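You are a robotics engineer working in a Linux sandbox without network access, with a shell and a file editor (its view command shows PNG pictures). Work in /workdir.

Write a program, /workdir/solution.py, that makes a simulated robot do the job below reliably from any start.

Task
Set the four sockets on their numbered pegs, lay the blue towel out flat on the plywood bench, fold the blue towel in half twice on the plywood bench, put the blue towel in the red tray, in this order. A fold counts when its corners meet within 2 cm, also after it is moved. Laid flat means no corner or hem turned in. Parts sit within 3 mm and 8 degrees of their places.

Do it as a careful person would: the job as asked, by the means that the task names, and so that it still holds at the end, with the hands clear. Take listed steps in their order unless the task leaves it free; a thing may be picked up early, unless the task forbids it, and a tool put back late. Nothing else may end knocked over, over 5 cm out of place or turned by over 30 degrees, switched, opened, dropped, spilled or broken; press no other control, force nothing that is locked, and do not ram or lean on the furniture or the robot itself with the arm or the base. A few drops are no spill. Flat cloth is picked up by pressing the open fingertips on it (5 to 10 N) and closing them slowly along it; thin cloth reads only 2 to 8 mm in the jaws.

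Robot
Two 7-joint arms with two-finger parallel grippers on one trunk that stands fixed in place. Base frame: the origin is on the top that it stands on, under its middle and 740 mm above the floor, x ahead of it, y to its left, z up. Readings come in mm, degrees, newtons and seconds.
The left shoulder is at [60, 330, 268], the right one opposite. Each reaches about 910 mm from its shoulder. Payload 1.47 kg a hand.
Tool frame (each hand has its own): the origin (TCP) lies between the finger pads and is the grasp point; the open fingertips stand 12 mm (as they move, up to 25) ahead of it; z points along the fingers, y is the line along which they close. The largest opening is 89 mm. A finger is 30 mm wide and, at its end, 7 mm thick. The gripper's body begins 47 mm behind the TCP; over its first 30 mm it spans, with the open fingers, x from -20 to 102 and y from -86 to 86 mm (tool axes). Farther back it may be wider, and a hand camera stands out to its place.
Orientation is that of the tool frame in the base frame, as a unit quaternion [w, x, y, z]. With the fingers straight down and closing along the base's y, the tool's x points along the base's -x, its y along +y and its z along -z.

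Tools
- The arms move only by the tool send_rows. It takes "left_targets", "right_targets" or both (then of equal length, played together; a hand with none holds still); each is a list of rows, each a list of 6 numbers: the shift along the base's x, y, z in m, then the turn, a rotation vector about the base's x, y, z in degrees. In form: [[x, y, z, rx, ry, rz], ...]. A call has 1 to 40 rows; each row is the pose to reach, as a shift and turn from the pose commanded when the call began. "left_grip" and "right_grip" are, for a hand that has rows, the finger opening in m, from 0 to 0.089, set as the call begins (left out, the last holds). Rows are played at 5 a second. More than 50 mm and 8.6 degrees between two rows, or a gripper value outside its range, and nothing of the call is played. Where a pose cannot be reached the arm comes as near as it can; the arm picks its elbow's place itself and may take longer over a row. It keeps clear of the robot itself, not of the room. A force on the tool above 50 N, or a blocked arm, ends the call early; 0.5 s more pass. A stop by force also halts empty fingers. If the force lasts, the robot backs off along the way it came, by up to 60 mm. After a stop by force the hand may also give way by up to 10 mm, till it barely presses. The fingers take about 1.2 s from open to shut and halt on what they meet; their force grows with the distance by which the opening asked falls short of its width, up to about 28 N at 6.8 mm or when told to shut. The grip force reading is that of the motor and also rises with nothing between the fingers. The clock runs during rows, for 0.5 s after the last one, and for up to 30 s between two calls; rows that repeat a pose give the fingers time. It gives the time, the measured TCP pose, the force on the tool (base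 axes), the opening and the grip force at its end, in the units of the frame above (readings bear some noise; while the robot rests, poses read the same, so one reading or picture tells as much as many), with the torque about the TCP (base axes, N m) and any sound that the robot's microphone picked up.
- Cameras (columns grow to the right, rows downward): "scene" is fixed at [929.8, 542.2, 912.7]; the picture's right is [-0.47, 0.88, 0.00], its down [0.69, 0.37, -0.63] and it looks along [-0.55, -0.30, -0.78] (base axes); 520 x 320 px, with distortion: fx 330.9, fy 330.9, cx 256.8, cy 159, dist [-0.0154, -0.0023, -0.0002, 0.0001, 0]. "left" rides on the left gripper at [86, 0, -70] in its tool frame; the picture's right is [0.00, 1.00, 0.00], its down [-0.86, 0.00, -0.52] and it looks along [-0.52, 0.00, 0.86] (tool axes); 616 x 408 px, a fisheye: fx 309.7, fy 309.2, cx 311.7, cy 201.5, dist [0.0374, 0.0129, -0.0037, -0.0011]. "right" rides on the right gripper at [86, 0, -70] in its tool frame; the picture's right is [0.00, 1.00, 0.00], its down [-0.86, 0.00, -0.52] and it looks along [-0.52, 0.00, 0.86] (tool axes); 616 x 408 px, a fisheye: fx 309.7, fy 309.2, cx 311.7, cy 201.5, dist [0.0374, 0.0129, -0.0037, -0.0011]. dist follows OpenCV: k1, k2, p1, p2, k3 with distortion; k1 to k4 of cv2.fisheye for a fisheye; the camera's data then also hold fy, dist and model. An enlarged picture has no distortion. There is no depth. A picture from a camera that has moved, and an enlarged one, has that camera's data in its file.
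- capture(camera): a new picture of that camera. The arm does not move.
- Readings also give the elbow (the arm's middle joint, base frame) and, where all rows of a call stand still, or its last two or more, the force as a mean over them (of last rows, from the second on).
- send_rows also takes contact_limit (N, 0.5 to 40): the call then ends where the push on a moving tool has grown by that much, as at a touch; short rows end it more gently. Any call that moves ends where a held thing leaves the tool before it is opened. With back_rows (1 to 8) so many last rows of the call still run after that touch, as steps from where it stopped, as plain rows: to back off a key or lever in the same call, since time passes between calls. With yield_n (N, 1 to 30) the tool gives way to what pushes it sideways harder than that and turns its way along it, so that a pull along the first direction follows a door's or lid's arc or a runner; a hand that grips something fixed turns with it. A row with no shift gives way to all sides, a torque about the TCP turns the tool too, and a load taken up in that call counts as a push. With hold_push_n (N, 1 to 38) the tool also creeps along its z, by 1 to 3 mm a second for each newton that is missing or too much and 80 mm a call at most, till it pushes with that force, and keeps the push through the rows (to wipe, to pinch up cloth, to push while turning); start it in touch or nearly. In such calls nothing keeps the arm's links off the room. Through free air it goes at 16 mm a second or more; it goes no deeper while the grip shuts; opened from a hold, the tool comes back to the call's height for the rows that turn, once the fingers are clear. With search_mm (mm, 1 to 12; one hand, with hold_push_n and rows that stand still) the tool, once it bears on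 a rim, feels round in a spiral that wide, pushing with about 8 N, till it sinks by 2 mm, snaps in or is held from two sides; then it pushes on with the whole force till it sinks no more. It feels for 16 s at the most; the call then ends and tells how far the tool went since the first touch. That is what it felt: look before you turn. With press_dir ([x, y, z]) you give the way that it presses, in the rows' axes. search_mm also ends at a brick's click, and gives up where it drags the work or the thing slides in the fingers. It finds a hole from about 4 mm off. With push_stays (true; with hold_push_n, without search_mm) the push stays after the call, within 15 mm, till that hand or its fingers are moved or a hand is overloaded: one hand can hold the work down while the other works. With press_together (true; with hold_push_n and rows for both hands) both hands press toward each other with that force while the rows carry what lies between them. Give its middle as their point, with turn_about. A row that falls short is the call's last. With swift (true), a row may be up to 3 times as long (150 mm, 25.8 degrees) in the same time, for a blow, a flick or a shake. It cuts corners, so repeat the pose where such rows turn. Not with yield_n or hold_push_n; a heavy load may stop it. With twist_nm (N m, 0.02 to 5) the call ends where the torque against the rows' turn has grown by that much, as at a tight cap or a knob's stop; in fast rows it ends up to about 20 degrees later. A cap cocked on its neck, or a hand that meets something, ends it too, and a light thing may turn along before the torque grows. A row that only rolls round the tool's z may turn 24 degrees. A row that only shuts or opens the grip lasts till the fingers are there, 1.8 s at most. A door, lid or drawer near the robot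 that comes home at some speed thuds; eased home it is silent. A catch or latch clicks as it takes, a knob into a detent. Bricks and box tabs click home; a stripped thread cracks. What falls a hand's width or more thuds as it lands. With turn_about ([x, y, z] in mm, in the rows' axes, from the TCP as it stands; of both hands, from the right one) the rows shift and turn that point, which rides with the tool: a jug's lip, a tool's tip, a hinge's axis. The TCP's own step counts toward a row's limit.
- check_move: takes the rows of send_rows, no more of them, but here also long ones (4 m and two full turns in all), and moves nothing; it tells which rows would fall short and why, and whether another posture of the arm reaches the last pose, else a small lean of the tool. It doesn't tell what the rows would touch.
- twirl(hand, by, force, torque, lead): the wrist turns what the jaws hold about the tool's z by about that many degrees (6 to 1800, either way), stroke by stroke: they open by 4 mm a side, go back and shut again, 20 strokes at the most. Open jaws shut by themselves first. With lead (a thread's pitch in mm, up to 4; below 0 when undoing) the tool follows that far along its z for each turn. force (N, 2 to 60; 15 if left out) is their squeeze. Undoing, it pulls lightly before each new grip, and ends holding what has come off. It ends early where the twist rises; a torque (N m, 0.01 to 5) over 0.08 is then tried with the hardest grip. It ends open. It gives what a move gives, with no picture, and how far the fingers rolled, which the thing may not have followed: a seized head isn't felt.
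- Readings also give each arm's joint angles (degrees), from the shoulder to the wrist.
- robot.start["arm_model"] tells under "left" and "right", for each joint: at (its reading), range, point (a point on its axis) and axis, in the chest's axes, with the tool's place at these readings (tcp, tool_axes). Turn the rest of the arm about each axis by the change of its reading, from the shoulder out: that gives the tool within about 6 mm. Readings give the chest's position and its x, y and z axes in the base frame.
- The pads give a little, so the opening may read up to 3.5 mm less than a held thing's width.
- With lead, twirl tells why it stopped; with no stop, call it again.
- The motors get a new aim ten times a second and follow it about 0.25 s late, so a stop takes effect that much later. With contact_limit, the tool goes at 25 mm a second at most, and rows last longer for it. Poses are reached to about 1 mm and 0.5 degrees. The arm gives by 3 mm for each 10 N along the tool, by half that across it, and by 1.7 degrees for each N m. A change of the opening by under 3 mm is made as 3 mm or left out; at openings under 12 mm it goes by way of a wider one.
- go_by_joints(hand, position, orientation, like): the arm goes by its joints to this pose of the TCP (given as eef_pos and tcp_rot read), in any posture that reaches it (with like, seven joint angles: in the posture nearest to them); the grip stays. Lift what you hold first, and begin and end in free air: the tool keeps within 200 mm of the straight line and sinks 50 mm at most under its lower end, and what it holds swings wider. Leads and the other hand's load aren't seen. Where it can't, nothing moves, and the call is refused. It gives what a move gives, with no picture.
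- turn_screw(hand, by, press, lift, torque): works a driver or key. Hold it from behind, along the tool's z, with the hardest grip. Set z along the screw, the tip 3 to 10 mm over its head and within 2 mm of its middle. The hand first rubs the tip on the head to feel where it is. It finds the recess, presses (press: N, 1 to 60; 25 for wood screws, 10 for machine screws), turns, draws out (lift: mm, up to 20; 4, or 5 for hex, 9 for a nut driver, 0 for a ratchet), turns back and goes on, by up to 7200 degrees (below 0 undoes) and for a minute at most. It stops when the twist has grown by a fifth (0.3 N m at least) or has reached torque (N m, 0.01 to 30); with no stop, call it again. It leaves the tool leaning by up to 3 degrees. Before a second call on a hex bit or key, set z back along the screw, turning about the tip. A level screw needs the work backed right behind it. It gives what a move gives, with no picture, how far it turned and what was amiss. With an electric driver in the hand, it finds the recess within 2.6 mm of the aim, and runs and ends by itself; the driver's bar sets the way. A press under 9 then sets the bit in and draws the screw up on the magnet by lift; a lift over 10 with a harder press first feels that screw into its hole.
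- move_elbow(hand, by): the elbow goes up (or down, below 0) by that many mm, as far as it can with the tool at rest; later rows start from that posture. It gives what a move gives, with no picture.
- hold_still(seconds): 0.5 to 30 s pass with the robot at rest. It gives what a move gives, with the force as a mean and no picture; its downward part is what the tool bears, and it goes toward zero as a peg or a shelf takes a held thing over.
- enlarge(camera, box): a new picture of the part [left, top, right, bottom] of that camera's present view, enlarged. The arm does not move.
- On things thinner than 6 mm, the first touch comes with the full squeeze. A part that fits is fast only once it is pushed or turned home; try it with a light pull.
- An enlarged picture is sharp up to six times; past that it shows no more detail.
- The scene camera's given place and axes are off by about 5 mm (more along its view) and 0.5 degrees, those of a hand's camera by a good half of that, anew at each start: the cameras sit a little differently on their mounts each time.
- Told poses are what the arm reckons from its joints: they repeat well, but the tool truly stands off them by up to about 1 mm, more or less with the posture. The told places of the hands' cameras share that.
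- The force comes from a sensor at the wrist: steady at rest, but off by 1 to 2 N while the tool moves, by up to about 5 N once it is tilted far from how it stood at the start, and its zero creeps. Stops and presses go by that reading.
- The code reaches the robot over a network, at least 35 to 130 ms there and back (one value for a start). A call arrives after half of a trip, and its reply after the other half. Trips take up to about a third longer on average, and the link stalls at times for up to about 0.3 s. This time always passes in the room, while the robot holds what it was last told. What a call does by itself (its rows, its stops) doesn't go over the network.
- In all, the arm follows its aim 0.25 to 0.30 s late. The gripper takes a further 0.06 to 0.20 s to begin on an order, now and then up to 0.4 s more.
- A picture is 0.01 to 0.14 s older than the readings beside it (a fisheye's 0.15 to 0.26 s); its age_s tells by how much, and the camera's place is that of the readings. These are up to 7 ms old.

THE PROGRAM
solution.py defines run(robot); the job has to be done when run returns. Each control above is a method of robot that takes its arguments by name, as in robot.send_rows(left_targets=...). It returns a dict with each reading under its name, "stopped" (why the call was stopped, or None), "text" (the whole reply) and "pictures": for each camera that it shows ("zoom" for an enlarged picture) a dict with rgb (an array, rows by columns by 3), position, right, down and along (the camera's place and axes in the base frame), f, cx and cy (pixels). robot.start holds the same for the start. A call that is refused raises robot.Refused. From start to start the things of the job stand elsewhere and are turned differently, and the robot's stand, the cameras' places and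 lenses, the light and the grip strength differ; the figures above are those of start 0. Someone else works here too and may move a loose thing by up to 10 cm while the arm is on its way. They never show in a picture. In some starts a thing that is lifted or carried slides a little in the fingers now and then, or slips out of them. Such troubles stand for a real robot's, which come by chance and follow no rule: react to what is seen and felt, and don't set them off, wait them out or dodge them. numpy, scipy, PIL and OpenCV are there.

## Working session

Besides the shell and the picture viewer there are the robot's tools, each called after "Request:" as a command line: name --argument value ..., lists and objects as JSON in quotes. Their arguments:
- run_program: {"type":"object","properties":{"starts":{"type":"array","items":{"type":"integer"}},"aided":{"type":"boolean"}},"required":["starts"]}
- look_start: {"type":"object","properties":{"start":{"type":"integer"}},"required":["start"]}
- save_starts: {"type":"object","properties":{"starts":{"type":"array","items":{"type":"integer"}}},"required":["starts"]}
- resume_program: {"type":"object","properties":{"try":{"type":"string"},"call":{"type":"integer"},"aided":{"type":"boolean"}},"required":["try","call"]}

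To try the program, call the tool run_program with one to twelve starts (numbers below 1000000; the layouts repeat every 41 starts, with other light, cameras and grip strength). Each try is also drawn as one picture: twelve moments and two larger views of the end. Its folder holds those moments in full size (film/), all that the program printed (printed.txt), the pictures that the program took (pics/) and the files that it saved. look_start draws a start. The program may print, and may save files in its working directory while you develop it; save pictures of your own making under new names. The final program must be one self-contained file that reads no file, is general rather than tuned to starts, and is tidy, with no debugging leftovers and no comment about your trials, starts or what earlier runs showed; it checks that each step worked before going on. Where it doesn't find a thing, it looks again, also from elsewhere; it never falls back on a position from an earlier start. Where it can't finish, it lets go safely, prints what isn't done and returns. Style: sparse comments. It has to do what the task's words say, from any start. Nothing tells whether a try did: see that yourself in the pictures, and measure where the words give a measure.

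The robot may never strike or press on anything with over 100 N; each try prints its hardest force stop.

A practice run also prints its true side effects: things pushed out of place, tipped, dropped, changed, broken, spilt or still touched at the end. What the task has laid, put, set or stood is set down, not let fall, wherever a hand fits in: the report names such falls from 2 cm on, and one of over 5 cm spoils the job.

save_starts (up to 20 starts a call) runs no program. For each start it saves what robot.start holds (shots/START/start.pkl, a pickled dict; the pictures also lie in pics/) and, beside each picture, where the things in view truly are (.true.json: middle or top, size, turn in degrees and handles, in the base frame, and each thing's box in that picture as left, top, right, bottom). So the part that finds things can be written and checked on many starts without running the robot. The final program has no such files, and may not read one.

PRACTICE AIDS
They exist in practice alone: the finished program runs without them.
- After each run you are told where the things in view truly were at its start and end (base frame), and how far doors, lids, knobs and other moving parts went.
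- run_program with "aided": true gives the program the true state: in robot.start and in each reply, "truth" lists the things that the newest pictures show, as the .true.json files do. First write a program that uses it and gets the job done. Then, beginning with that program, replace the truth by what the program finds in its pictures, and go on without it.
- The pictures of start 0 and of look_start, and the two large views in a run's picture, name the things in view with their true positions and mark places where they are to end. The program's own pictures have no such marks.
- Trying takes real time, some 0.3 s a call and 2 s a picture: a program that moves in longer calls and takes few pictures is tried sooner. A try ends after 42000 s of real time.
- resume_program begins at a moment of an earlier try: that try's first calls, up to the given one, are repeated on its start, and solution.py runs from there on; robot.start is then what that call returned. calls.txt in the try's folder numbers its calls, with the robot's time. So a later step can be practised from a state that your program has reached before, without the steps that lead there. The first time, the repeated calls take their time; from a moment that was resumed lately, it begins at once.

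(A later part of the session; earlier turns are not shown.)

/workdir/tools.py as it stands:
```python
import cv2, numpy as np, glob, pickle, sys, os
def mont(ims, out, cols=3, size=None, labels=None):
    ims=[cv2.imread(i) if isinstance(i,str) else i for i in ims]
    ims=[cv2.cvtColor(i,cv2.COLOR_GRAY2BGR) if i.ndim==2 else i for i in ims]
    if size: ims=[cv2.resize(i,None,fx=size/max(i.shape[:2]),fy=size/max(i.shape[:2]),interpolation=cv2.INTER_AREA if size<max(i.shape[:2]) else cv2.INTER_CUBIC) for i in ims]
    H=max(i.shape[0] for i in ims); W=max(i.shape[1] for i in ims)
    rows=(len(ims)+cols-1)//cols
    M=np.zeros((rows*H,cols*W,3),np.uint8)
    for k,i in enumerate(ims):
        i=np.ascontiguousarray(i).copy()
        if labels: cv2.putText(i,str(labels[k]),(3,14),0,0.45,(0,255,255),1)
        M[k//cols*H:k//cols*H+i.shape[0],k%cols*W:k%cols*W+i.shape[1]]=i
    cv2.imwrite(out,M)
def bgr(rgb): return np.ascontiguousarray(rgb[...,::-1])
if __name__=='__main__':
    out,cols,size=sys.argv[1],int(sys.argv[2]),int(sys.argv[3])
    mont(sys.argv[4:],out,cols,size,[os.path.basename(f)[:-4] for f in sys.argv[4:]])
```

View /workdir/tmp/m.png

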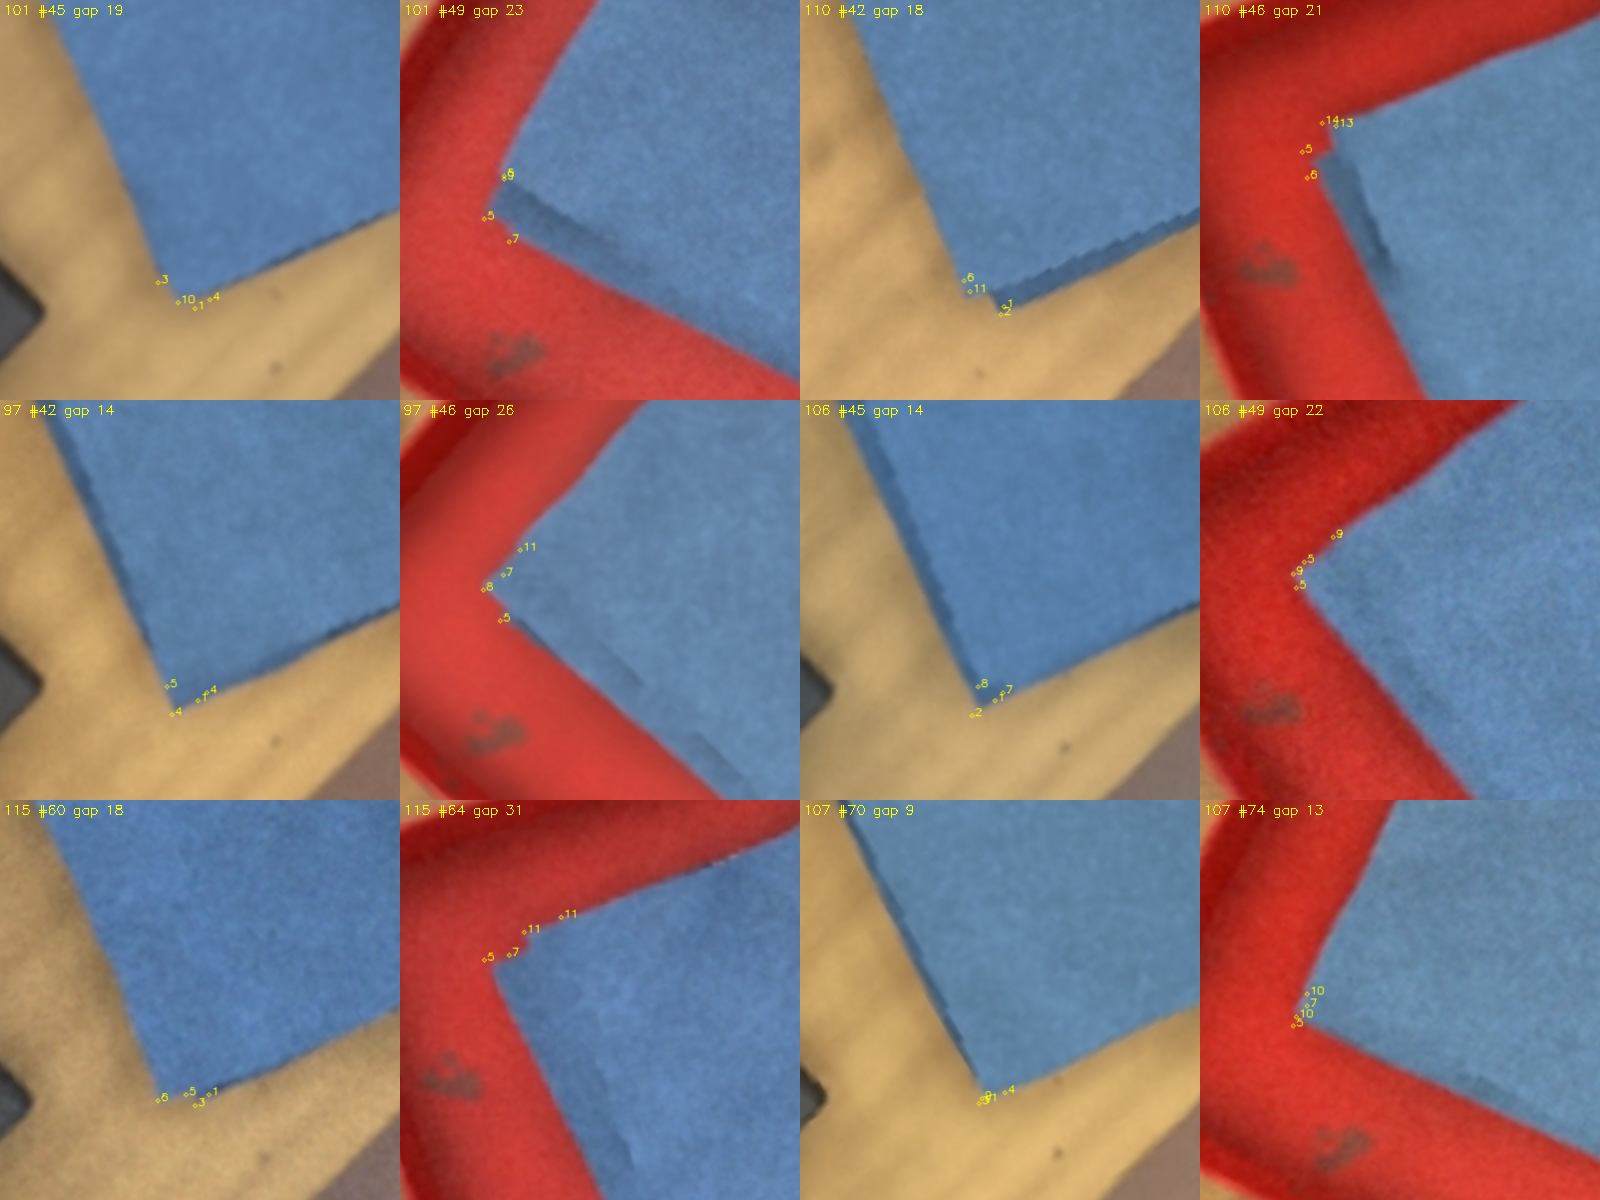

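```bash
cd /workdir && for s in 110 97 101; do grep -n "pairs found" -A22 runs/126_start$s/log.txt | grep -v "towel\|REL" | sed 's/ q \[.*//' | cut -c1-170 | head -18; ls runs/126_start$s/pics | grep zoom | tail -8 | tr '\n' ' '; done; f() { ls runs/126_start$1/pics/*zoom.png | tail -6 | head -3; }; python3 tools.py tmp/m.png 3 480 $(f 110) $(f 97)
```

```text
160:   pairs found [587.9 -46.4] [ 329.6 -170.1]
162-    {'right': 88}  r t 388.4 [546.3 -90.7 176.5] [-32. -15.  36.] F [ 0.  -0.2 -0.2] w 88.9 0.2
163-     {'contact_limit': 6} r t 399.3 [552.4 -29.4  44. ] [-145.  -25.   53.] F [ 0.  -0.2 -0.3] w 88.9 0.1
164-    {'right': np.int64(66)}  r t 400.6 [558.7 -38.6  39.5] [-145.  -25.   53.] F [ 0.  -0.3 -0.2] w 66.0 0.0
165-    {'right': np.int64(44)}  r t 402.1 [564.3 -45.8  32.4] [-145.  -25.   53.] F [ 0.  -0.4 -0.3] w 43.9 0.0
166-    {'right': np.int64(22)}  r t 403.4 [568.9 -51.9  24.3] [-145.  -25.   53.] F [ 0.  -0.1 -0.3] w 22.1 0.2
167-    {'right': np.int64(0)}  r t 404.8 [573.4 -55.7  14.6] [-145.  -25.   53.] F [-0.5  0.9  0.5] w 2.9 25.9
169-   bite T [[326, -169, 1], [330, -171, 2], [591, -43, 17], [589, -41, 14]] 0.5 19.0 01,23,03,12,02,13: [5, 4, 293, 291, 294, 290]
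171-   preslip T [[320, -172, 1], [320, -176, 2], [324, -168, 25], [318, -167, 25]] 0.26 25.0 01,23,03,12,02,13: [4, 6, 25, 25, 25, 25]
173-    {'right': 12}  r t 413.1 [ 341.8 -163.1   34.7] [ 15. -25.  53.] F [ 0.3 -0.4 -0.2] w 11.7 0.1
174-    {'left': 30}  l t 418.5 [245.9  29.3  33.2] [-154.    0.   -0.] F [ 0.3 -0.1  0. ] w 30.4 0.0
176-   turn_over T [[318, -171, 1], [317, -174, 2], [304, -162, 6], [306, -166, 11]] 0.26 22.0 01,23,03,12,02,13: [3, 7, 16, 18, 17, 16]
178-[425.2 #41 cpu0.0] unwind (left, [200. 620. 300.  60.   0.   0.], (-64, -32, 0, 134, 0, 78, 0)) -> None
179-    {'right': 89.0}  r t 428.6 [292.5 -73.4 266.6] [30. 14.  8.] F [-0.1 -0.2 -0.3] w 88.9 0.1
180-[429.7 #42] LOOK Sheet(area 25.7 box 233x151 hid 0 ([ 443. -115.] a92 f2) ([349.  93.] a92 f3) ([219.  30.] a90 f4) ([ 306. -166.] a92 f11)) misfit [140, 58, 6] fault
181- T [[318, -171, 1], [317, -174, 2], [304, -162, 6], [306, -166, 11]] 0.26 22.0 01,23,03,12,02,13: [3, 7, 16, 18, 17, 16]
303_zoom.json 303_zoom.png 336_zoom.json 336_zoom.png 342_zoom.json 342_zoom.png 347_zoom.json 347_zoom.png 160:   pairs found [556. -74.] [ 280.7 -205.3]
162-    {'right': 88}  r t 353.5 [ 512.7 -119.7  176. ] [-32. -15.  36.] F [0.2 1.4 1.4] w 88.9 0.1
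163-     {'contact_limit': 6} r t 364.2 [520.7 -55.7  43.1] [-145.  -25.   53.] F [0.7 1.6 1.6] w 88.9 0.1
164-    {'right': np.int64(66)}  r t 365.5 [526.9 -64.8  38.7] [-145.  -25.   53.] F [0.8 1.8 2. ] w 66.0 0.0
165-    {'right': np.int64(44)}  r t 366.8 [532.7 -72.   31.4] [-145.  -25.   53.] F [1.  1.4 1.9] w 44.0 0.0
166-    {'right': np.int64(22)}  r t 368.1 [537.4 -77.7  23.4] [-145.  -25.   53.] F [1.  1.6 1.7] w 22.0 0.1
167-    {'right': np.int64(0)}  r t 369.4 [541.3 -82.   14.1] [-145.  -25.   53.] F [0.4 2.3 2.4] w 2.9 28.0
169-   bite T [[551, -69, 12], [544, -80, 15], [283, -208, 4], [292, -202, 1]] 0.5 19.0 01,23,03,12,02,13: [13, 11, 291, 291, 302, 280]
171-   preslip T [[275, -198, 22], [294, -198, 23], [277, -211, 4], [285, -205, 1]] 0.26 23.0 01,23,03,12,02,13: [19, 10, 24, 29, 22, 25]
173-    {'right': 12}  r t 377.4 [ 292.9 -197.2   34.6] [ 15. -25.  53.] F [1.1 1.6 1.7] w 12.8 0.1
174-    {'left': 30}  l t 381.3 [208.8  -4.5  34. ] [-156.    0.   -0.] F [-0.3 -0.3  0.4] w 30.4 0.1
176-   turn_over T [[272, -201, 5], [286, -203, 4], [274, -211, 4], [283, -206, 1]] 0.26 21.0 01,23,03,12,02,13: [14, 11, 13, 14, 10, 5]
178-[387.6 #41 cpu0.0] unwind (left, [200. 620. 300.  60.   0.   0.], (-64, -32, 0, 134, 0, 78, 0)) -> None
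179-    {'right': 89.0}  r t 390.1 [ 254.9 -104.5  266.2] [30. 14.  8.] F [-0.7  0.7 -0.1] w 88.9 0.1
180-[391.1 #42] LOOK Sheet(area 25.7 box 236x150 hid 0 ([ 410. -150.] a85 f4) ([312.  60.] a87 f5) ([188.  -5.] a93 f7) ([ 275. -207.] a90 f3)) misfit [142, 60, 7] faults
181- T [[272, -201, 5], [286, -203, 4], [274, -211, 4], [283, -206, 1]] 0.26 21.0 01,23,03,12,02,13: [14, 11, 13, 14, 10, 5]
300_zoom.json 300_zoom.png 336_zoom.json 336_zoom.png 343_zoom.json 343_zoom.png 347_zoom.json 347_zoom.png 168:   pairs found [555.6 -71.5] [ 285.9 -196.4]
170-    {'right': 88}  r t 395.4 [ 514.3 -116.4  178.5] [-32. -15.  36.] F [-0.1 -0.5 -0.2] w 88.9 0.1
171-     {'contact_limit': 6} r t 406.3 [521.4 -52.6  46. ] [-145.  -25.   53.] F [-0.1 -0.5 -0.5] w 88.9 0.1
172-    {'right': np.int64(66)}  r t 407.6 [528.  -61.5  42.1] [-145.  -25.   53.] F [ 0.1 -0.1 -0.2] w 66.1 0.0
173-    {'right': np.int64(44)}  r t 409.0 [533.3 -68.9  34.8] [-145.  -25.   53.] F [ 0.2 -0.5 -0.2] w 44.1 0.1
174-    {'right': np.int64(22)}  r t 410.3 [537.7 -74.7  26.3] [-145.  -25.   53.] F [ 0.2 -0.7 -0.3] w 22.0 0.1
175-    {'right': np.int64(0)}  r t 411.7 [542.4 -79.6  17.7] [-145.  -25.   53.] F [-0.3 -0.1  0.6] w 2.8 28.0
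177-   bite T [[286, -198, 1], [293, -196, 5], [555, -72, 20], [550, -73, 18]] 0.5 21.0 01,23,03,12,02,13: [8, 5, 293, 290, 298, 285]
179-   preslip T [[283, -199, 1], [290, -196, 4], [288, -196, 26], [286, -194, 26]] 0.26 26.0 01,23,03,12,02,13: [8, 3, 26, 22, 26, 22]
181-    {'right': 12}  r t 419.9 [ 300.6 -190.8   37.2] [ 15. -25.  53.] F [ 0.1 -0.6 -0.7] w 11.5 0.1
182-    {'left': 30}  l t 424.3 [212.9   0.6  36.1] [-155.    0.   -0.] F [-0.7 -0.3 -0.2] w 30.4 0.0
184-   turn_over T [[281, -198, 1], [286, -195, 4], [268, -189, 3], [275, -196, 10]] 0.26 21.0 01,23,03,12,02,13: [7, 12, 11, 19, 16, 13]
186-[430.2 #44 cpu0.0] unwind (left, [200. 620. 300.  60.   0.   0.], (-64, -32, 0, 134, 0, 78, 0)) -> None
187-    {'right': 89.0}  r t 432.7 [ 257.3 -100.7  269.1] [30. 14.  8.] F [-0.8 -0.2  0. ] w 88.5 0.0
188-[433.7 #45] LOOK Sheet(area 25.1 box 235x148 hid 0 ([ 405. -144.] a85 f5) ([314.  69.] a87 f4) ([183.   8.] a85 f5) ([ 276. -193.] a89 f4)) misfit [140, 59, 6] faults
189- T [[281, -198, 1], [286, -195, 4], [268, -189, 3], [275, -196, 10]] 0.26 21.0 01,23,03,12,02,13: [7, 12, 11, 19, 16, 13]
317_zoom.json 317_zoom.png 353_zoom.json 353_zoom.png 359_zoom.json 359_zoom.png 363_zoom.json 363_zoom.png 
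```

View /workdir/tmp/m.png

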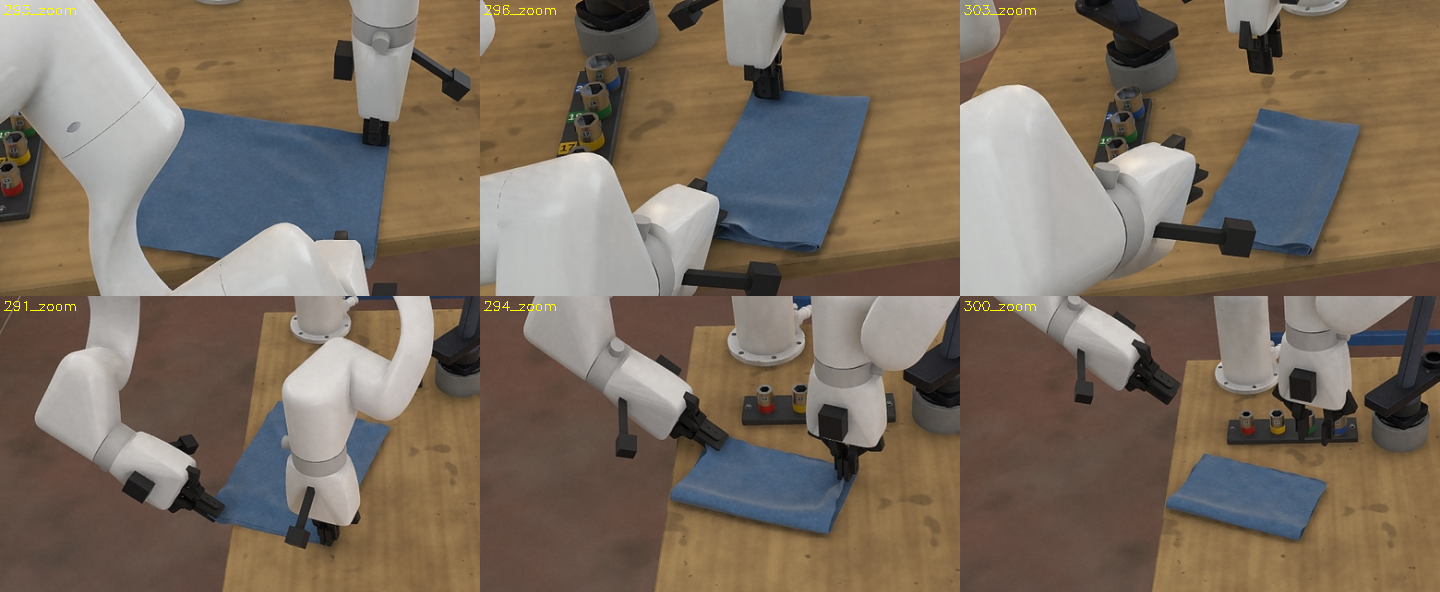

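```bash
cd /workdir && S='s/stopped in row [0-9]* ([a-z]* hand): the force on the tool changed by as much as was asked; the commanded pose now lies on the row.s line, as far as along as t*h*/TOUCH/'; grep -n "STEP fold" -A34 runs/126_start114/log.txt | grep -v "hold_push\|HALT stopped in row . (.* hand): the force" | cut -c1-240 | head -24; echo; grep -n "STEP spread" -B3 -A7 runs/126_start104/log.txt | cut -c1-240 | head -12; echo; grep -n "prerelease" -B12 -A12 runs/126_start98/log.txt | grep -v "hold_push\|HALT stopped in row . (.* hand): the force\|towel" | cut -c1-200 | head -18; grep "LOOK" runs/126_start98/log.txt | tail -2 | cut -c1-250
```

```text
190:[466.1 #47] STEP fold
191-    {'left': 36.0}  l t 471.3 [316.3 138.1 201.5] [112.  17. -16.] F [0.  0.2 0.2] w 35.6 0.1 q [-31 -84  52 161  72  84  96] ez 328.9
192-LOW ELBOW left [-164.9, 144.8, 328.9] [-31.3 -84.3  52.  160.8  71.7  84.1  96.4]
193-    {'right': 36.0}  r t 478.9 [ 448.4 -128.   191.7] [104.   0.   0.] F [-0.1 -0.5  0.4] w 36.4 0.1 q [-13  -5  40 127   4  56 -80] ez 562.9
194-    {'left': 36.0}  l t 485.6 [309.7 143.7  44. ] [137.  18. -16.] F [ 0.   0.2 -0.3] w 35.6 0.2 q [ 13  -5  38 160 123   0  66] ez 564.1
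196-    {'right': 36.0}  r t 488.1 [496.6 -29.1  39.7] [137.   0.   0.] F [-0.3 -0.4  0.6] w 36.4 0.0 q [  0  33  37 113 -28  43 -83] ez 490.0
202-    {'left': 0, 'right': 0}  l t 494.9 [310.8 142.   29.2] [137.  18. -17.] F [ 0.4 -0.5  3.1] w 2.5 28.4 q [  0   2  43 153 154  -2  25] ez 560.2
203-    {'left': 0, 'right': 0}  r t 494.9 [496.9 -29.3  26.4] [137.   0.   0.] F [ 0.2 -1.1  4.1] w 2.5 28.1 q [  1  35  36 113 -30  41 -82] ez 484.9
204-[494.9 #49 cpu0.4] take  -> {left: ([314.  141.5  27.9 137.2  17.6 -16.3], Spot), right: ([499.2 -29.8  24.  137.2  -0.    0. ], Spot)}
209-[501.9 #49 cpu0.0] tauten  -> 254.14
210-[501.9 #49 cpu0.1] hoist  -> None
211-s towel [[512, -38, 32], [502, -40, 34], [283, 157, 42], [305, 157, 39]] 0.06 263.0
212-   HANG T [[512, -38, 32], [502, -40, 34], [283, 157, 42], [305, 157, 39]] 0.06 263.0 01,23,03,12,02,13: [10, 22, 284, 295, 301, 279]
213-   impossible {'left': '[449.  108.   32.   25.1   0.    0. ]', 'right': '[221.4   1.9  32.   25.3   0.    0. ]'} row 3: joint 6 at its end (1 is at the shoulder); short by 98.0 mm and
214-   impossible {'left': '[455.1 114.1  32.   25.1   0.    0. ]', 'right': '[227.5   8.   32.   25.3   0.    0. ]'} row 3: joint 6 at its end (1 is at the shoulder); short by 97.0 mm and
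215-   impossible {'left': '[461.2 120.2  32.   25.1   0.    0. ]', 'right': '[233.6  14.   32.   25.3   0.    0. ]'} row 3: joint 6 at its end (1 is at the shoulder); short by 97.0 mm and
216-   impossible {'left': '[467.2 126.2  32.   25.1   0.    0. ]', 'right': '[239.6  20.1  32.   25.3   0.    0. ]'} row 3: joint 6 at its end (1 is at the shoulder); short by 98.0 mm and
217-   impossible {'left': '[473.3 132.3  32.   25.1   0.    0. ]', 'right': '[245.7  26.1  32.   25.3   0.    0. ]'} row 3: joint 6 at its end (1 is at the shoulder); short by 98.0 mm and
218-   impossible {'left': '[479.3 138.3  32.   25.1   0.    0. ]', 'right': '[251.7  32.2  32.   25.3   0.    0. ]'} row 3: joint 6 at its end (1 is at the shoulder); short by 98.0 mm and
219-   impossible {'left': '[485.4 144.4  32.   25.1   0.    0. ]', 'right': '[257.8  38.3  32.   25.3   0.    0. ]'} row 3: joint 6 at its end (1 is at the shoulder); short by 99.0 mm and
220-   impossible {'left': '[491.5 150.5  32.   25.1   0.    0. ]', 'right': '[263.9  44.3  32.   25.3   0.    0. ]'} row 3: joint 6 at its end (1 is at the shoulder); short by 99.0 mm and
221-   impossible {'left': '[497.5 156.5  32.   25.1   0.    0. ]', 'right': '[269.9  50.4  32.   25.3   0.    0. ]'} row 3: joint 6 at its end (1 is at the shoulder); short by 104.0 mm an
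222-   impossible {'left': '[503.6 162.6  32.   25.1   0.    0. ]', 'right': '[276.   56.4  32.   25.3   0.    0. ]'} row 3: joint 6 at its end (1 is at the shoulder); short by 104.0 mm an
223-   impossible {'left': '[515.7 174.7  32.   25.1   0.    0. ]', 'right': '[288.1  68.6  32.   25.3   0.    0. ]'} row 3: joint 6 at its end (1 is at the shoulder); short by 106.0 mm an

137-    {'left': 89.0}  l t 356.5 [278.5 120.3 399.7] [30. 14.  8.] F [ 0.2 -0.2  0.7] w 88.9 0.1 q [-18 -56  38 121  21  95  44] ez 464.9
138-[357.6 #42] LOOK Sheet(area 99.0 box 457x293 hid 0 ([366. -98.] a92 f3) ([590.  77.] a89 f3) ([302. 422.] a97 f13) ([ 85. 254.] a91 f5)) misfit [12, 91, 137] faults [0.9 0.4 0.4 1.3]
139- T [[78, 251, 1], [365, -101, 13], [594, 74, 1], [308, 412, 1]] 0.99 13.0 01,23,03,12,02,13: [454, 443, 281, 288, 546, 516]
140:[357.6 #42] STEP spread
141-[357.6 #42] TROUBLE in take: the towel is out of reach
142-[357.6 #42] TROUBLE in spread: the towel is out of reach
143-    {'left': 89.0}  l t 358.9 [280.5 132.5 399.5] [30. 14.  8.] F [ 0.1 -0.3  0.4] w 88.9 0.0 q [-17 -57  37 122  21  94  42] ez 464.1
144-[360.0 #43] LOOK Sheet(area 98.9 box 457x292 hid 0 ([590.  78.] a88 f4) ([302. 423.] a98 f14) ([ 87. 252.] a91 f4) ([368. -97.] a93 f3)) misfit [12, 91, 137] faults [0.9 0.4 0.5 1.4]
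145- T [[78, 251, 1], [365, -101, 13], [594, 74, 1], [308, 412, 1]] 0.99 13.0 01,23,03,12,02,13: [454, 443, 281, 288, 546, 516]
146:[360.0 #43] STEP spread
147-[360.0 #43] TROUBLE in take: the towel is out of reach
148-[360.0 #43] TROUBLE in spread: the towel is out of reach

199-    {'left': 0, 'right': 0}  l t 450.3 [253.9 172.3  26.9] [139.   0.   0.] F [0.  0.  0.5] w 2.4 28.0 q [  1 -19  48 172  34  25 156] ez 557.0
200-    {'left': 0, 'right': 0}  r t 450.3 [446.    7.7  27. ] [139.   1.   0.] F [1.1 0.2 4.6] w 2.4 27.3 q [ 44  26  -3 119   1  35 -98] ez 509.0
201-[450.3 #50 cpu0.5] take  -> {left: ([256.6 170.5  24.  139.1  -0.    0. ], Spot), right: ([446.5   7.4  24.  139.1  -0.    0. ], Spot)}
204-[454.4 #50 cpu0.0] tauten  -> 258.94
205-[454.4 #50 cpu0.0] hoist  -> None
207-   HANG T [[238, 185, 32], [243, 185, 31], [461, -7, 28], [454, -3, 31]] 0.04 259.0 01,23,03,12,02,13: [5, 9, 286, 291, 294, 283]
208-[466.0 #50 cpu0.5] lay  -> Over(left skew 20 edge [524. -44.] near [555. -75.] far [ 290. -198.])
210:   prerelease T [[550, -61, -34], [541, -71, -29], [285, -204, 1], [296, -198, 1]] 0.49 20.0 01,23,03,12,02,13: [14, 13, 291, 290, 303, 278]
211-    {'right': 30}  r t 467.3 [218.6  -0.4  31.7] [25.  0.  0.] F [ 0.4 -0.2 -0.1] w 29.6 0.2 q [ 30   5  33 151  -6  25  44] ez 555.9
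212-   pairs planned [555.1 -74.9] [ 290.4 -198.3]
213-    {'right': 89.0}  r t 472.4 [ 485.7 -142.3  259.5] [105.  -4.  15.] F [ 0.6 -0.1 -0.3] w 88.4 0.0 q [ 32  -3 -15 116  17  67 -95] ez 563.0
214-[473.5 #51 cpu0] peek
215-   PEEK T [[549, -63, -33], [533, -75, -22], [265, -190, 1], [288, -190, 2]] 0.51 20.0 01,23,03,12,02,13: [23, 23, 292, 293, 313, 272]
217-   find_pairs T [[549, -63, -33], [533, -75, -22], [265, -190, 1], [288, -190, 2]] 0.51 20.0 01,23,03,12,02,13: [23, 23, 292, 293, 313, 272]
218-[473.5 #51] TROUBLE in fold: the first fold does not lie true
219-    {'left': 30}  l t 475.4 [450.  108.1  31.8] [25.  0.  0.] F [-0.3  0.2  0.2] w 30.3 0.1 q [ -8  21  37 132 -23  33  71] ez 526.9
220-    {'left': 89.0}  l t 487.0 [280.1 -16.9 399.9] [-60.   8. -14.] F [0.2 0.  0.4] w 88.7 0.0 q [ 11 -31  33 117  22  76 -20] ez 541.0
221-[488.1 #52] LOOK Sheet(area 49.6 box 311x228 hid 0 ([539. -38.] a118 f16) ([463. 126.] a88 f4) ([208.  16.] a94 f3) ([ 268. -186.] a100 f9)) misfit [102, 23, 59] faults [12.7 12.6 11.5 11.6]
[860.7 #75] LOOK Sheet(area 96.9 box 461x290 hid 0 ([ 351. -214.] a101 f8) ([627. 120.] a84 f8) ([398. 282.] a100 f12) ([120. -51.] a87 f5)) misfit [18, 86, 134] faults [1.1 0.6 0.8 0.8]
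[882.0 #76] LOOK Sheet(area 99.3 box 456x294 hid 0 ([ 349. -227.] a94 f4) ([627. 120.] a87 f6) ([398. 291.] a99 f11) ([123. -49.] a89 f5)) misfit [11, 85, 133] faults [1.1 0.4 0.4 0.6]
```

```bash
cd /workdir && wc -l src/*.py && cat src/folder.py
```

```text
   268 src/arms.py
   172 src/base.py
    93 src/bench.py
   242 src/cloth.py
    89 src/dbg.py
    63 src/dbg2.py
    38 src/edges.py
    84 src/eyes.py
   346 src/folder.py
    13 src/main.py
   402 src/sockets.py
   272 src/things.py
   654 src/towel.py
  2736 total
class TowelFolder:
    def __init__(self, worker):
        self.worker, self.arms, self.eyes, self.bench = worker, worker.arms, worker.eyes, worker.bench
        self.hands = ClothHands(worker)
        self.fold_places, self.loose, self.led = [], None, np.zeros(2)
        self.tries = self.spreads = self.smoothings = self.lifts = 0
        self.stroked = []

    def do_all(self):
        self.begin()
        hand, mishaps = None, 0
        for _ in range(30):
            try:
                if hand:
                    self.gather(hand)
                if self.advance(self.look()):
                    return
                hand, mishaps = None, 0
            except Trouble:
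                hand, mishaps = self.hands.keep_one(), mishaps + 1
                if not hand or not self.hands.holding[hand].corner or mishaps % 3 == 0:
                    hand = self.hands.let_go()
                if mishaps > 8 or self.lifts and not self.fold_places:
                    break
        self.hands.let_go()
        raise Trouble("the towel is not " + ("laid out and folded" if self.loose is None else "in the tray"))

    def advance(self, sheet):
        """Checks how the towel lies and takes the next step; a spoilt fold is undone. Tells whether all is done."""
        if self.loose is not None and self.well_folded(sheet):
            if self.tray.gap(sheet.line).max() < 0:
                return True
            self.stow(sheet)
            return False
        self.loose, tips = None, sheet.ends()
        shear = dist(tips[0].xy, tips[2].xy) - dist(tips[1].xy, tips[3].xy)
        if self.lifts > 1 or sheet.faults().max() > min(0.93 + 0.07 * self.tries, 1.6):
            self.tries += 1
            self.open_out(sheet)
        elif abs(shear) > 10 + 5 * self.smoothings and self.smoothings < 2:
            self.smoothings += 1
            self.hands.smooth([Spot.on_corner(sheet, tip, 48) for tip in tips[int(shear > 0)::2]])
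        else:
            self.lifts += 1
            self.fold(sheet)
        return False

    def open_out(self, sheet):
        """A ridge at a corner is stroked flat. What is turned under would be creased by that, and has to hang out."""
        hands, tips, faults = self.hands, sheet.ends(), sheet.faults()
        worst, (a, b) = tips[faults.argmax()], tips[2:] if faults.argmax() < 2 else tips[:2]
        if (self.lifts < 2 and faults.max() < 3 and all(dist(worst.xy, xy) > 80 for xy in self.stroked)
                and ((worst.xy - sheet.middle) @ self.led > 0 or sheet.streak(worst.xy) > 0.045)):
            self.stroked.append(worst.xy)
            hands.flatten(Spot.on_corner(sheet, worst, 41, STROKE))
        elif self.spreads < 2 and max(a.flaw, b.flaw) < 13 and -20 < dist(a.xy, b.xy) - LONG < 10 and sheet.area > 0.6 * LONG * SHORT:
            self.spread(sheet, a, b)
        else:
            self.gather(*hands.take(self.first_holds(sheet)))

    def well_folded(self, sheet):
        misfit = sheet.misfit(LONG / 2, SHORT / 2)
        if self.bench.lookup(self.bench.top, sheet.line).mean() < 0.85:
            return misfit < 26  # It droops over the bench's edge.
        return misfit < 11 and sheet.streak(max(sheet.corners(), key=self.loose.dot)) < 0.057

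    def begin(self):
        bench, pictures = self.bench, self.worker.survey(VIEWS)
        bench.draw(pictures)
        if not bench.tray.any():
            raise Trouble("the tray was not found")
        self.tray = Tray(pictures, bench.grid.xy(np.argwhere(bench.tray).mean(0)[::-1]))
        self.hands.map_room(self.tray)
        cells = np.argwhere(bench.cloth)[:, ::-1]
        self.near = bench.grid.xy(cells.mean(0)) if len(cells) else self.hands.centre
        self.axis = toward(90)
        self.plan_folds()

    def overhead(self, xy, z):
        arms, free, options = self.arms, [hand for hand in HANDS if hand not in self.hands.holding], []
        for hand, yaw, pitch in itertools.product(free, range(-180, 180, 15), (16, 30, 44)):
            back = 63 + (pitch - 16) * (z + 70) / 55
            p = pitched(xy - back * toward(yaw), z, arms.easy_yaw(hand, xy, yaw), pitch)
            cost = arms.strain(hand, p) + 6 * (toward(yaw) @ self.axis) ** 2 + dist(arms.aim[hand][:2], xy) / 400
            options.append((cost + (pitch - 16) / 3, hand, p))
        for afresh in (False, True):
            for _, hand, p in cheapest(options, 10):
                if other(hand) in free:
                    self.worker.park(other(hand))
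                if afresh or arms.astray(hand):
                    self.worker.park(hand)
                way = [arms.here(hand, z=max(arms.aim[hand][2], TRAVEL)), p]
                if arms.possible({hand: way}):
                    arms.move(hand, *way, grip=OPEN)
                    return self.eyes.look(hand)
        raise Trouble("there is no view of the towel")

    def look(self):
        pictures, xy = [], self.near
        for _ in range(4):
            pictures.append(self.overhead(xy, 400 if self.loose is None else 270))
            sheet = Sheet(self.bench, pictures, self.near)
            self.near, self.axis = sheet.middle, sheet.axis
            if not len(sheet.hidden):
                break
            xy = (sheet.middle + sheet.hidden[len(sheet.hidden) // 2]) / 2
        return sheet

    def lay(self, shape, drag, sides, onward, last=7):
        place = self.hands.lay(self.hands.lay_places(shape, drag, sides, onward, last))
        self.near, self.axis = place.end - np.mean([t for _, t in shape]) * place.n, toward(place.angle)
        return place.n

    def first_holds(self, sheet):
        """Well inside the outline, since a pinch at a tucked edge would crease it for good."""
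        hands, middle = self.hands, sheet.line.mean(0)
        radius = np.clip(250 * (sheet.area / LONG / SHORT - 0.3), 0, 130)
        places = [(max(0, 45 - sheet.depth(xy)) / 2 + abs(dist(xy, middle) - radius) / 10
                   + min(hands.awkward(hand, xy) for hand in HANDS) / 4 + hands.cramped(xy, 60), xy)
                  for xy in Grid(middle, 160, 16).points()[..., :2].reshape(-1, 2) if sheet.depth(xy) > 12]
        for (cost, xy), turn in itertools.product(cheapest(places, 12), (0, 45, -45, 90)):
            yield from hands.singles(HANDS, Spot.anywhere(xy, heading(sheet.axis) + turn), cost + abs(turn) / 90)

    def hold_diagonal(self, hand):
        """From one hold to two opposite corners. Names the hand that caught the second, which is never wound up."""
        hands, opening = self.hands, OPEN
        for _ in range(4):
            hands.catch(hand, opening)
            length = hands.level(hand)
            if hands.holding[hand].corner:
                if length > 465:
                    self.arms.follow(hands.abreast([(hands.spot, 90, length + 3, 316)], hands.turns()))
                    return other(hand)
                opening = 44  # The towel hangs doubled; narrow jaws take one corner of a pair.
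            hands.release([hand])
            hand = other(hand)
        hands.let_go()
        raise Trouble("no two corners were found")

    def gather(self, hand):
        """Lays the towel down doubled along a diagonal, and opens it by the long hem of the upper half."""
        hands = self.hands
        self.loose, self.spreads = None, 0

        def onward(place):
            return hands.awkward(other(hand), place(-110 * self.worker.side(hand), 110))

        for _ in range(6):
            hand = self.hold_diagonal(hand)
            half = hands.line()[2] / 2 + 25
            hem = self.take_peak(other(hand), self.lay([(half, -15), (120, 220), (-120, 220), (-half, -15)], 50, (1, -1), onward))
            if hem:
                return self.lay_open(hem.inside, 440)
        raise Trouble("no corner lies open")

    def take_peak(self, hand, n):
        """This hand lets go and takes the far end of the other's long hem, if that lies open."""
        hands, middle = self.hands, self.hands.line()[0]
        kept = tips_of(self.arms.aim[other(hand)])[:2]
        hands.release([hand])
        guess = middle + 110 * unit(middle - kept) - 150 * n
        picture = self.overhead(guess + 30 * n, 260)
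        sheet = Sheet(self.bench, [picture], guess, half=300, step=1.0)
        hems = [hem for hem in sheet.hems(10, 48) if 320 < dist(hem.tip.xy, kept) < 470
                and (middle - hem.tip.xy) @ n > 70 and hem.tip.inward @ n > 0.4]
        hem = max(hems, key=lambda hem: hem.along @ unit(kept - middle), default=None)
        if hem is None or sheet.covered(hem, picture):
            return None
        hands.take(hands.singles([hand], Spot.on_corner(sheet, hem.tip)))
        return hem

    def spread(self, sheet, *tips):
        """Lays the towel out anew from the two ends of a long hem."""
        hands = self.hands
        self.spreads += 1
        hands.take(hands.pairs(*(Spot.on_corner(sheet, tip) for tip in tips)))
        self.lay_open(sheet.middle - hands.line()[0], hands.line()[2] + 9)

    def lay_open(self, inside, longest):
        """The held hem leads, so that it is not turned over."""
        hands = self.hands
        side = -np.sign(across(toward(hands.line()[1])) @ inside)
        hands.hoist(310, longest)

        def onward(place):
            return hands.awkward_pair(place(0, -25), place(0, 250)) + hands.awkward_pair(place(190, 235), place(-190, 235)) / 4

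        self.led = self.lay([(225, -35), (225, 262), (-225, 262), (-225, -35)], 70, [side], onward, 26)
        self.stroked, self.smoothings, self.lifts = [], 0, 0
        hands.unpinch(self.led)

    def overhangs(self, ends, inward, step):
        """Cost and landing for the places along this side of the bench where both folds can be made."""
        arms, hands, edges = self.arms, self.hands, np.linspace(*ends, int(dist(*ends) / step))
        for edge, skew, keeper in itertools.product(edges, (20, -20, 25, -25, 33, -33, 45, -45), HANDS):
            place, hand = Overhang(edge, inward, skew, keeper), other(keeper)
            if abs(place.angle - 90) > 115 or arms.radius(hand, place.near) > 720:
                continue
            hems = np.linspace(place.near, place.far, 7)
            cost = hands.hemmed_in(np.linspace(hems - 90 * place.n, hems + LONG / 2 * place.n, 7), 45).max()
            if cost < 18:
                cost += abs(skew) / 10 + (max(0, abs(place.angle - 90) - 60) / 20) ** 2
                for h, xy in zip((keeper, keeper, hand), place.holds + place.holds[1:]):
                    cost += hands.toil(h, hands.aloft(h, xy, 8, arms.easy_yaw(h, xy, place.angle, 180)))
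                middle, angle, span, z = place.stations(SHORT - 38)[0]
                if cost < math.inf and max(arms.radius(h, middle + self.worker.side(h) * span / 2 * toward(angle)) for h in HANDS) < 880:
                    yield cost + min((more + hands.worst(hand, [bite.way[1], over[2], over[-1]])
                                      for more, bite, over in place.taking(arms)), default=math.inf), place

    def find_edge(self, edge, inward):
        """A close view of the bench's edge corrects this point on it."""
        picture = self.overhead(edge + 70 * inward, 300)
        line = at(edge, 0) + np.outer(np.arange(-120, 121, 4), at(across(inward), 0))
        points = line + np.arange(-30, 31)[:, None, None] * at(inward, 0)
        wood = picture.sample(points, woody(picture).astype(np.float32)).mean(1)
        return edge + (ndimage.gaussian_filter1d(wood, 2, order=1).argmax() - 30) * inward

    def sides(self):
        """The ends of each side of the bench, and its inward direction."""
        corners = self.bench.corners
        return [(ends, unit(corners.mean(0) - ends.mean(0))) for ends in np.stack([corners, np.roll(corners, -1, 0)], 1)]

    def plan_folds(self):
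        for step in (30, 8):
            for _, place in cheapest((option for side in self.sides() for option in self.overhangs(*side, step)), 1):
                ends = self.find_edge(place.edge, place.inward) + np.outer((-60, 60), across(place.inward))
                self.fold_places = cheapest(self.overhangs(ends, place.inward, 8), 50)
            if self.fold_places:
                return

    def twist(self, place, turns):
        """The cost to the last joints of folding there, if the hands are turned so against the line between them."""
        keeper, yaws = place.keeper, {hand: place.angle + turns[hand] for hand in HANDS}
        return sum((abs(yaw - self.arms.azimuth(hand, xy)) / 100) ** 6 for hand, yaw, xy in (
            (keeper, yaws[keeper], place.holds[0]), (keeper, yaws[keeper] - 180 * place.sense, place.holds[1]),
            (other(keeper), yaws[other(keeper)], place.holds[1])))

    def fold(self, sheet):
        """Lifts the towel by the line across its middle, lays the two halves down together and folds that across."""
        @functools.cache
        def onward(*turns):
            return min((cost + self.twist(place, dict(zip(HANDS, turns))) for cost, place in self.fold_places), default=math.inf)

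        hands, options = self.hands, []
        for sides in itertools.permutations(sheet.corners().reshape(2, 2, 2)):
            left, right = Spot.mid_hem(sheet, *sides), Spot.mid_hem(sheet, *sides[::-1])
            options += [(cost + onward(*(round(p[3] - 90 - wrap(right.inward - 90)) for p, _ in grips.values())), grips)
                        for cost, grips in hands.pairings(left, right)]
        hands.take(options)
        hands.hoist(LONG / 2 + 23, SHORT - 28)
        place = hands.lay((cost + self.twist(place, hands.turns()), place) for cost, place in self.fold_places)
        place.holds = [tips_of(self.arms.aim[hand])[:2] for hand in (place.keeper, other(place.keeper))]
        self.near, self.axis = (place.end + place.far) / 2, place.out
        hands.release([other(place.keeper)], -40 * place.out)
        self.find_pairs(place)
        hands.turn_over(place)
        self.axis, self.loose = place.n, unit(place.far - place.end)

    def find_pairs(self, place):
        """Where the doubled towel's corners really are; the jutting ones droop."""
        picture = self.overhead(place.near - 80 * place.out + 30 * place.n, 260)
        near, far = (max(Sheet(self.bench, [picture], self.near, z, 330, 1.0).line, key=lambda xy: xy @ (way - place.n))
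                     for z, way in ((-20, place.out), (2, -place.out)))
        near = near + np.clip((place.near - near) @ place.inward, -35, 35) * place.inward
        if dist(near, place.near) > 25 or dist(far, place.far) > 25:
            raise Trouble("the first fold does not lie true")
        place.near, place.far = near, far - 2 * place.n

    def find_tray(self):
        tray = Tray([self.overhead(self.tray.middle, 380)], self.tray.middle)
        if tray.sure and max(dist(tray.middle, self.tray.middle), 2 * abs(wrap(tray.yaw - self.tray.yaw, 180))) > 10:
            self.tray = tray
            self.hands.map_room(tray)

    def bites(self, packet, edge, inward):
        """Cost, hand and bite for each way to take the corners of a packet that juts out here."""
        arms, hands = self.arms, self.hands
        run = min(packet.axes, key=lambda way: abs(way @ inward))
        for hand, slant, lean, camera in itertools.product(HANDS, (13, 20, 35), (62, 50), (90, -90)):
            cost = hands.awkward(hand, self.tray.middle)
            if cost < 20 and arms.radius(hand, edge) < 720:
                fingers = toward(slant) @ [run, inward]
                bite = Bite(packet.corner + (42 - slant / 3) * run + (JUT - 19) * inward, edge, inward, 80,
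                            arms.easy_yaw(hand, edge, heading(fingers) + camera), lean * fingers)
                if bite.short < 9:
                    yield cost + hands.worst(hand, bite.way[1:3]) + (62 - lean) / 4 + max(0, bite.short) / 2, hand, bite

    def brinks(self, packet):
        """Cost, place on the bench's edge, middle and turn for the ways to slide the packet out over it."""
        place = self.fold_places[0][1]
        for way, along in itertools.product(packet.axes, range(-600, 601, 25)):
            edge, turn = place.edge + along * across(place.inward), wrap(heading(place.inward) - heading(way))
            middle = edge - JUT * place.inward + turned(packet.middle - packet.corner, turn)
            stages = [packet.moved(packet.middle + s * (middle - packet.middle), s * turn) for s in np.linspace(0.1, 1, 10)]
            cost = self.hands.hemmed_in(np.array([stage.cover() for stage in stages]), 40).max() + self.hands.cramped(middle, 30)
            if cost < 10:
                cost += min((more for more, *_ in self.bites(stages[-1], edge, place.inward)), default=math.inf)
                yield cost + abs(turn) / 40 + dist(middle, packet.middle) / 300, edge, middle, turn

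    def stow(self, sheet):
        """Slides the packet till it juts out over the bench's edge; from there it is carried by all its four corners."""
        hands, inward = self.hands, self.fold_places[0][1].inward
        frame = sheet.frame(LONG / 2, SHORT / 2)
        k = np.argmax(frame @ self.loose)
        packet = Packet(frame.mean(0), unit(frame[3 - k] - frame[k]), unit(frame[k ^ 1] - frame[k]))
        near = sheet.line[np.linalg.norm(sheet.line - packet.corner, axis=1) < 45]
        packet = packet.moved(packet.middle + ((near - packet.corner) @ packet.axes.T).min(0) @ packet.axes, 0)
        self.find_tray()
        for _, edge, middle, turn in cheapest(self.brinks(packet), 1):
            brink = self.find_edge(edge, inward)
            goal = packet.moved(middle + brink - edge, turn)
            spot = Spot(packet.middle, heading(packet.axes[1]), 0, lambda seen: packet.middle + sheet.slide(seen, *frame), PUSH)
            hands.slide(spot, goal.middle, turn)
            self.expect(goal)
            return self.carry(goal, brink, inward)
        raise Trouble("there is no room to take the towel up")

    def expect(self, packet):
        self.near, self.axis, self.loose = packet.middle, packet.axes[1], -packet.way(DIAGONAL)

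    def carry(self, packet, edge, inward):
        arms, hands, options = self.arms, self.hands, []
        for cost, hand, bite in cheapest(self.bites(packet, edge, inward), 8):
            ways = cheapest(hands.carryings(hand, packet, bite, self.tray))
            options += [(cost + more / 3, hand, bite, up, ways) for more, _, up, _ in ways[:1]]
        for (_, hand, bite, up, ways), afresh in itertools.product(cheapest(options), (False, True)):
            self.worker.park(other(hand))
            if afresh or arms.astray(hand):
                self.worker.park(hand)
            if arms.possible({hand: bite.way + up}):
                hands.bite(hand, bite, 4)
                arms.move(hand, *up, speed=150)
                return self.put_in(hand, ways)
        raise Trouble("the corners are out of reach")

    def put_in(self, hand, ways):
        arms, hands = self.arms, self.hands
        for _, goal, _, down in ways:
            arms.lift_elbow(hand)
            over = hands.way_round(hand, down[0])
            if arms.possible({hand: over + down}) and not arms.attempt({hand: over}, speed=150) and arms.possible({hand: down}):
                hands.check_hold()
                self.expect(goal)
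                arms.move(hand, *down, speed=110)
                return hands.slip_out(hand)
        raise Trouble("the tray is out of reach")
```

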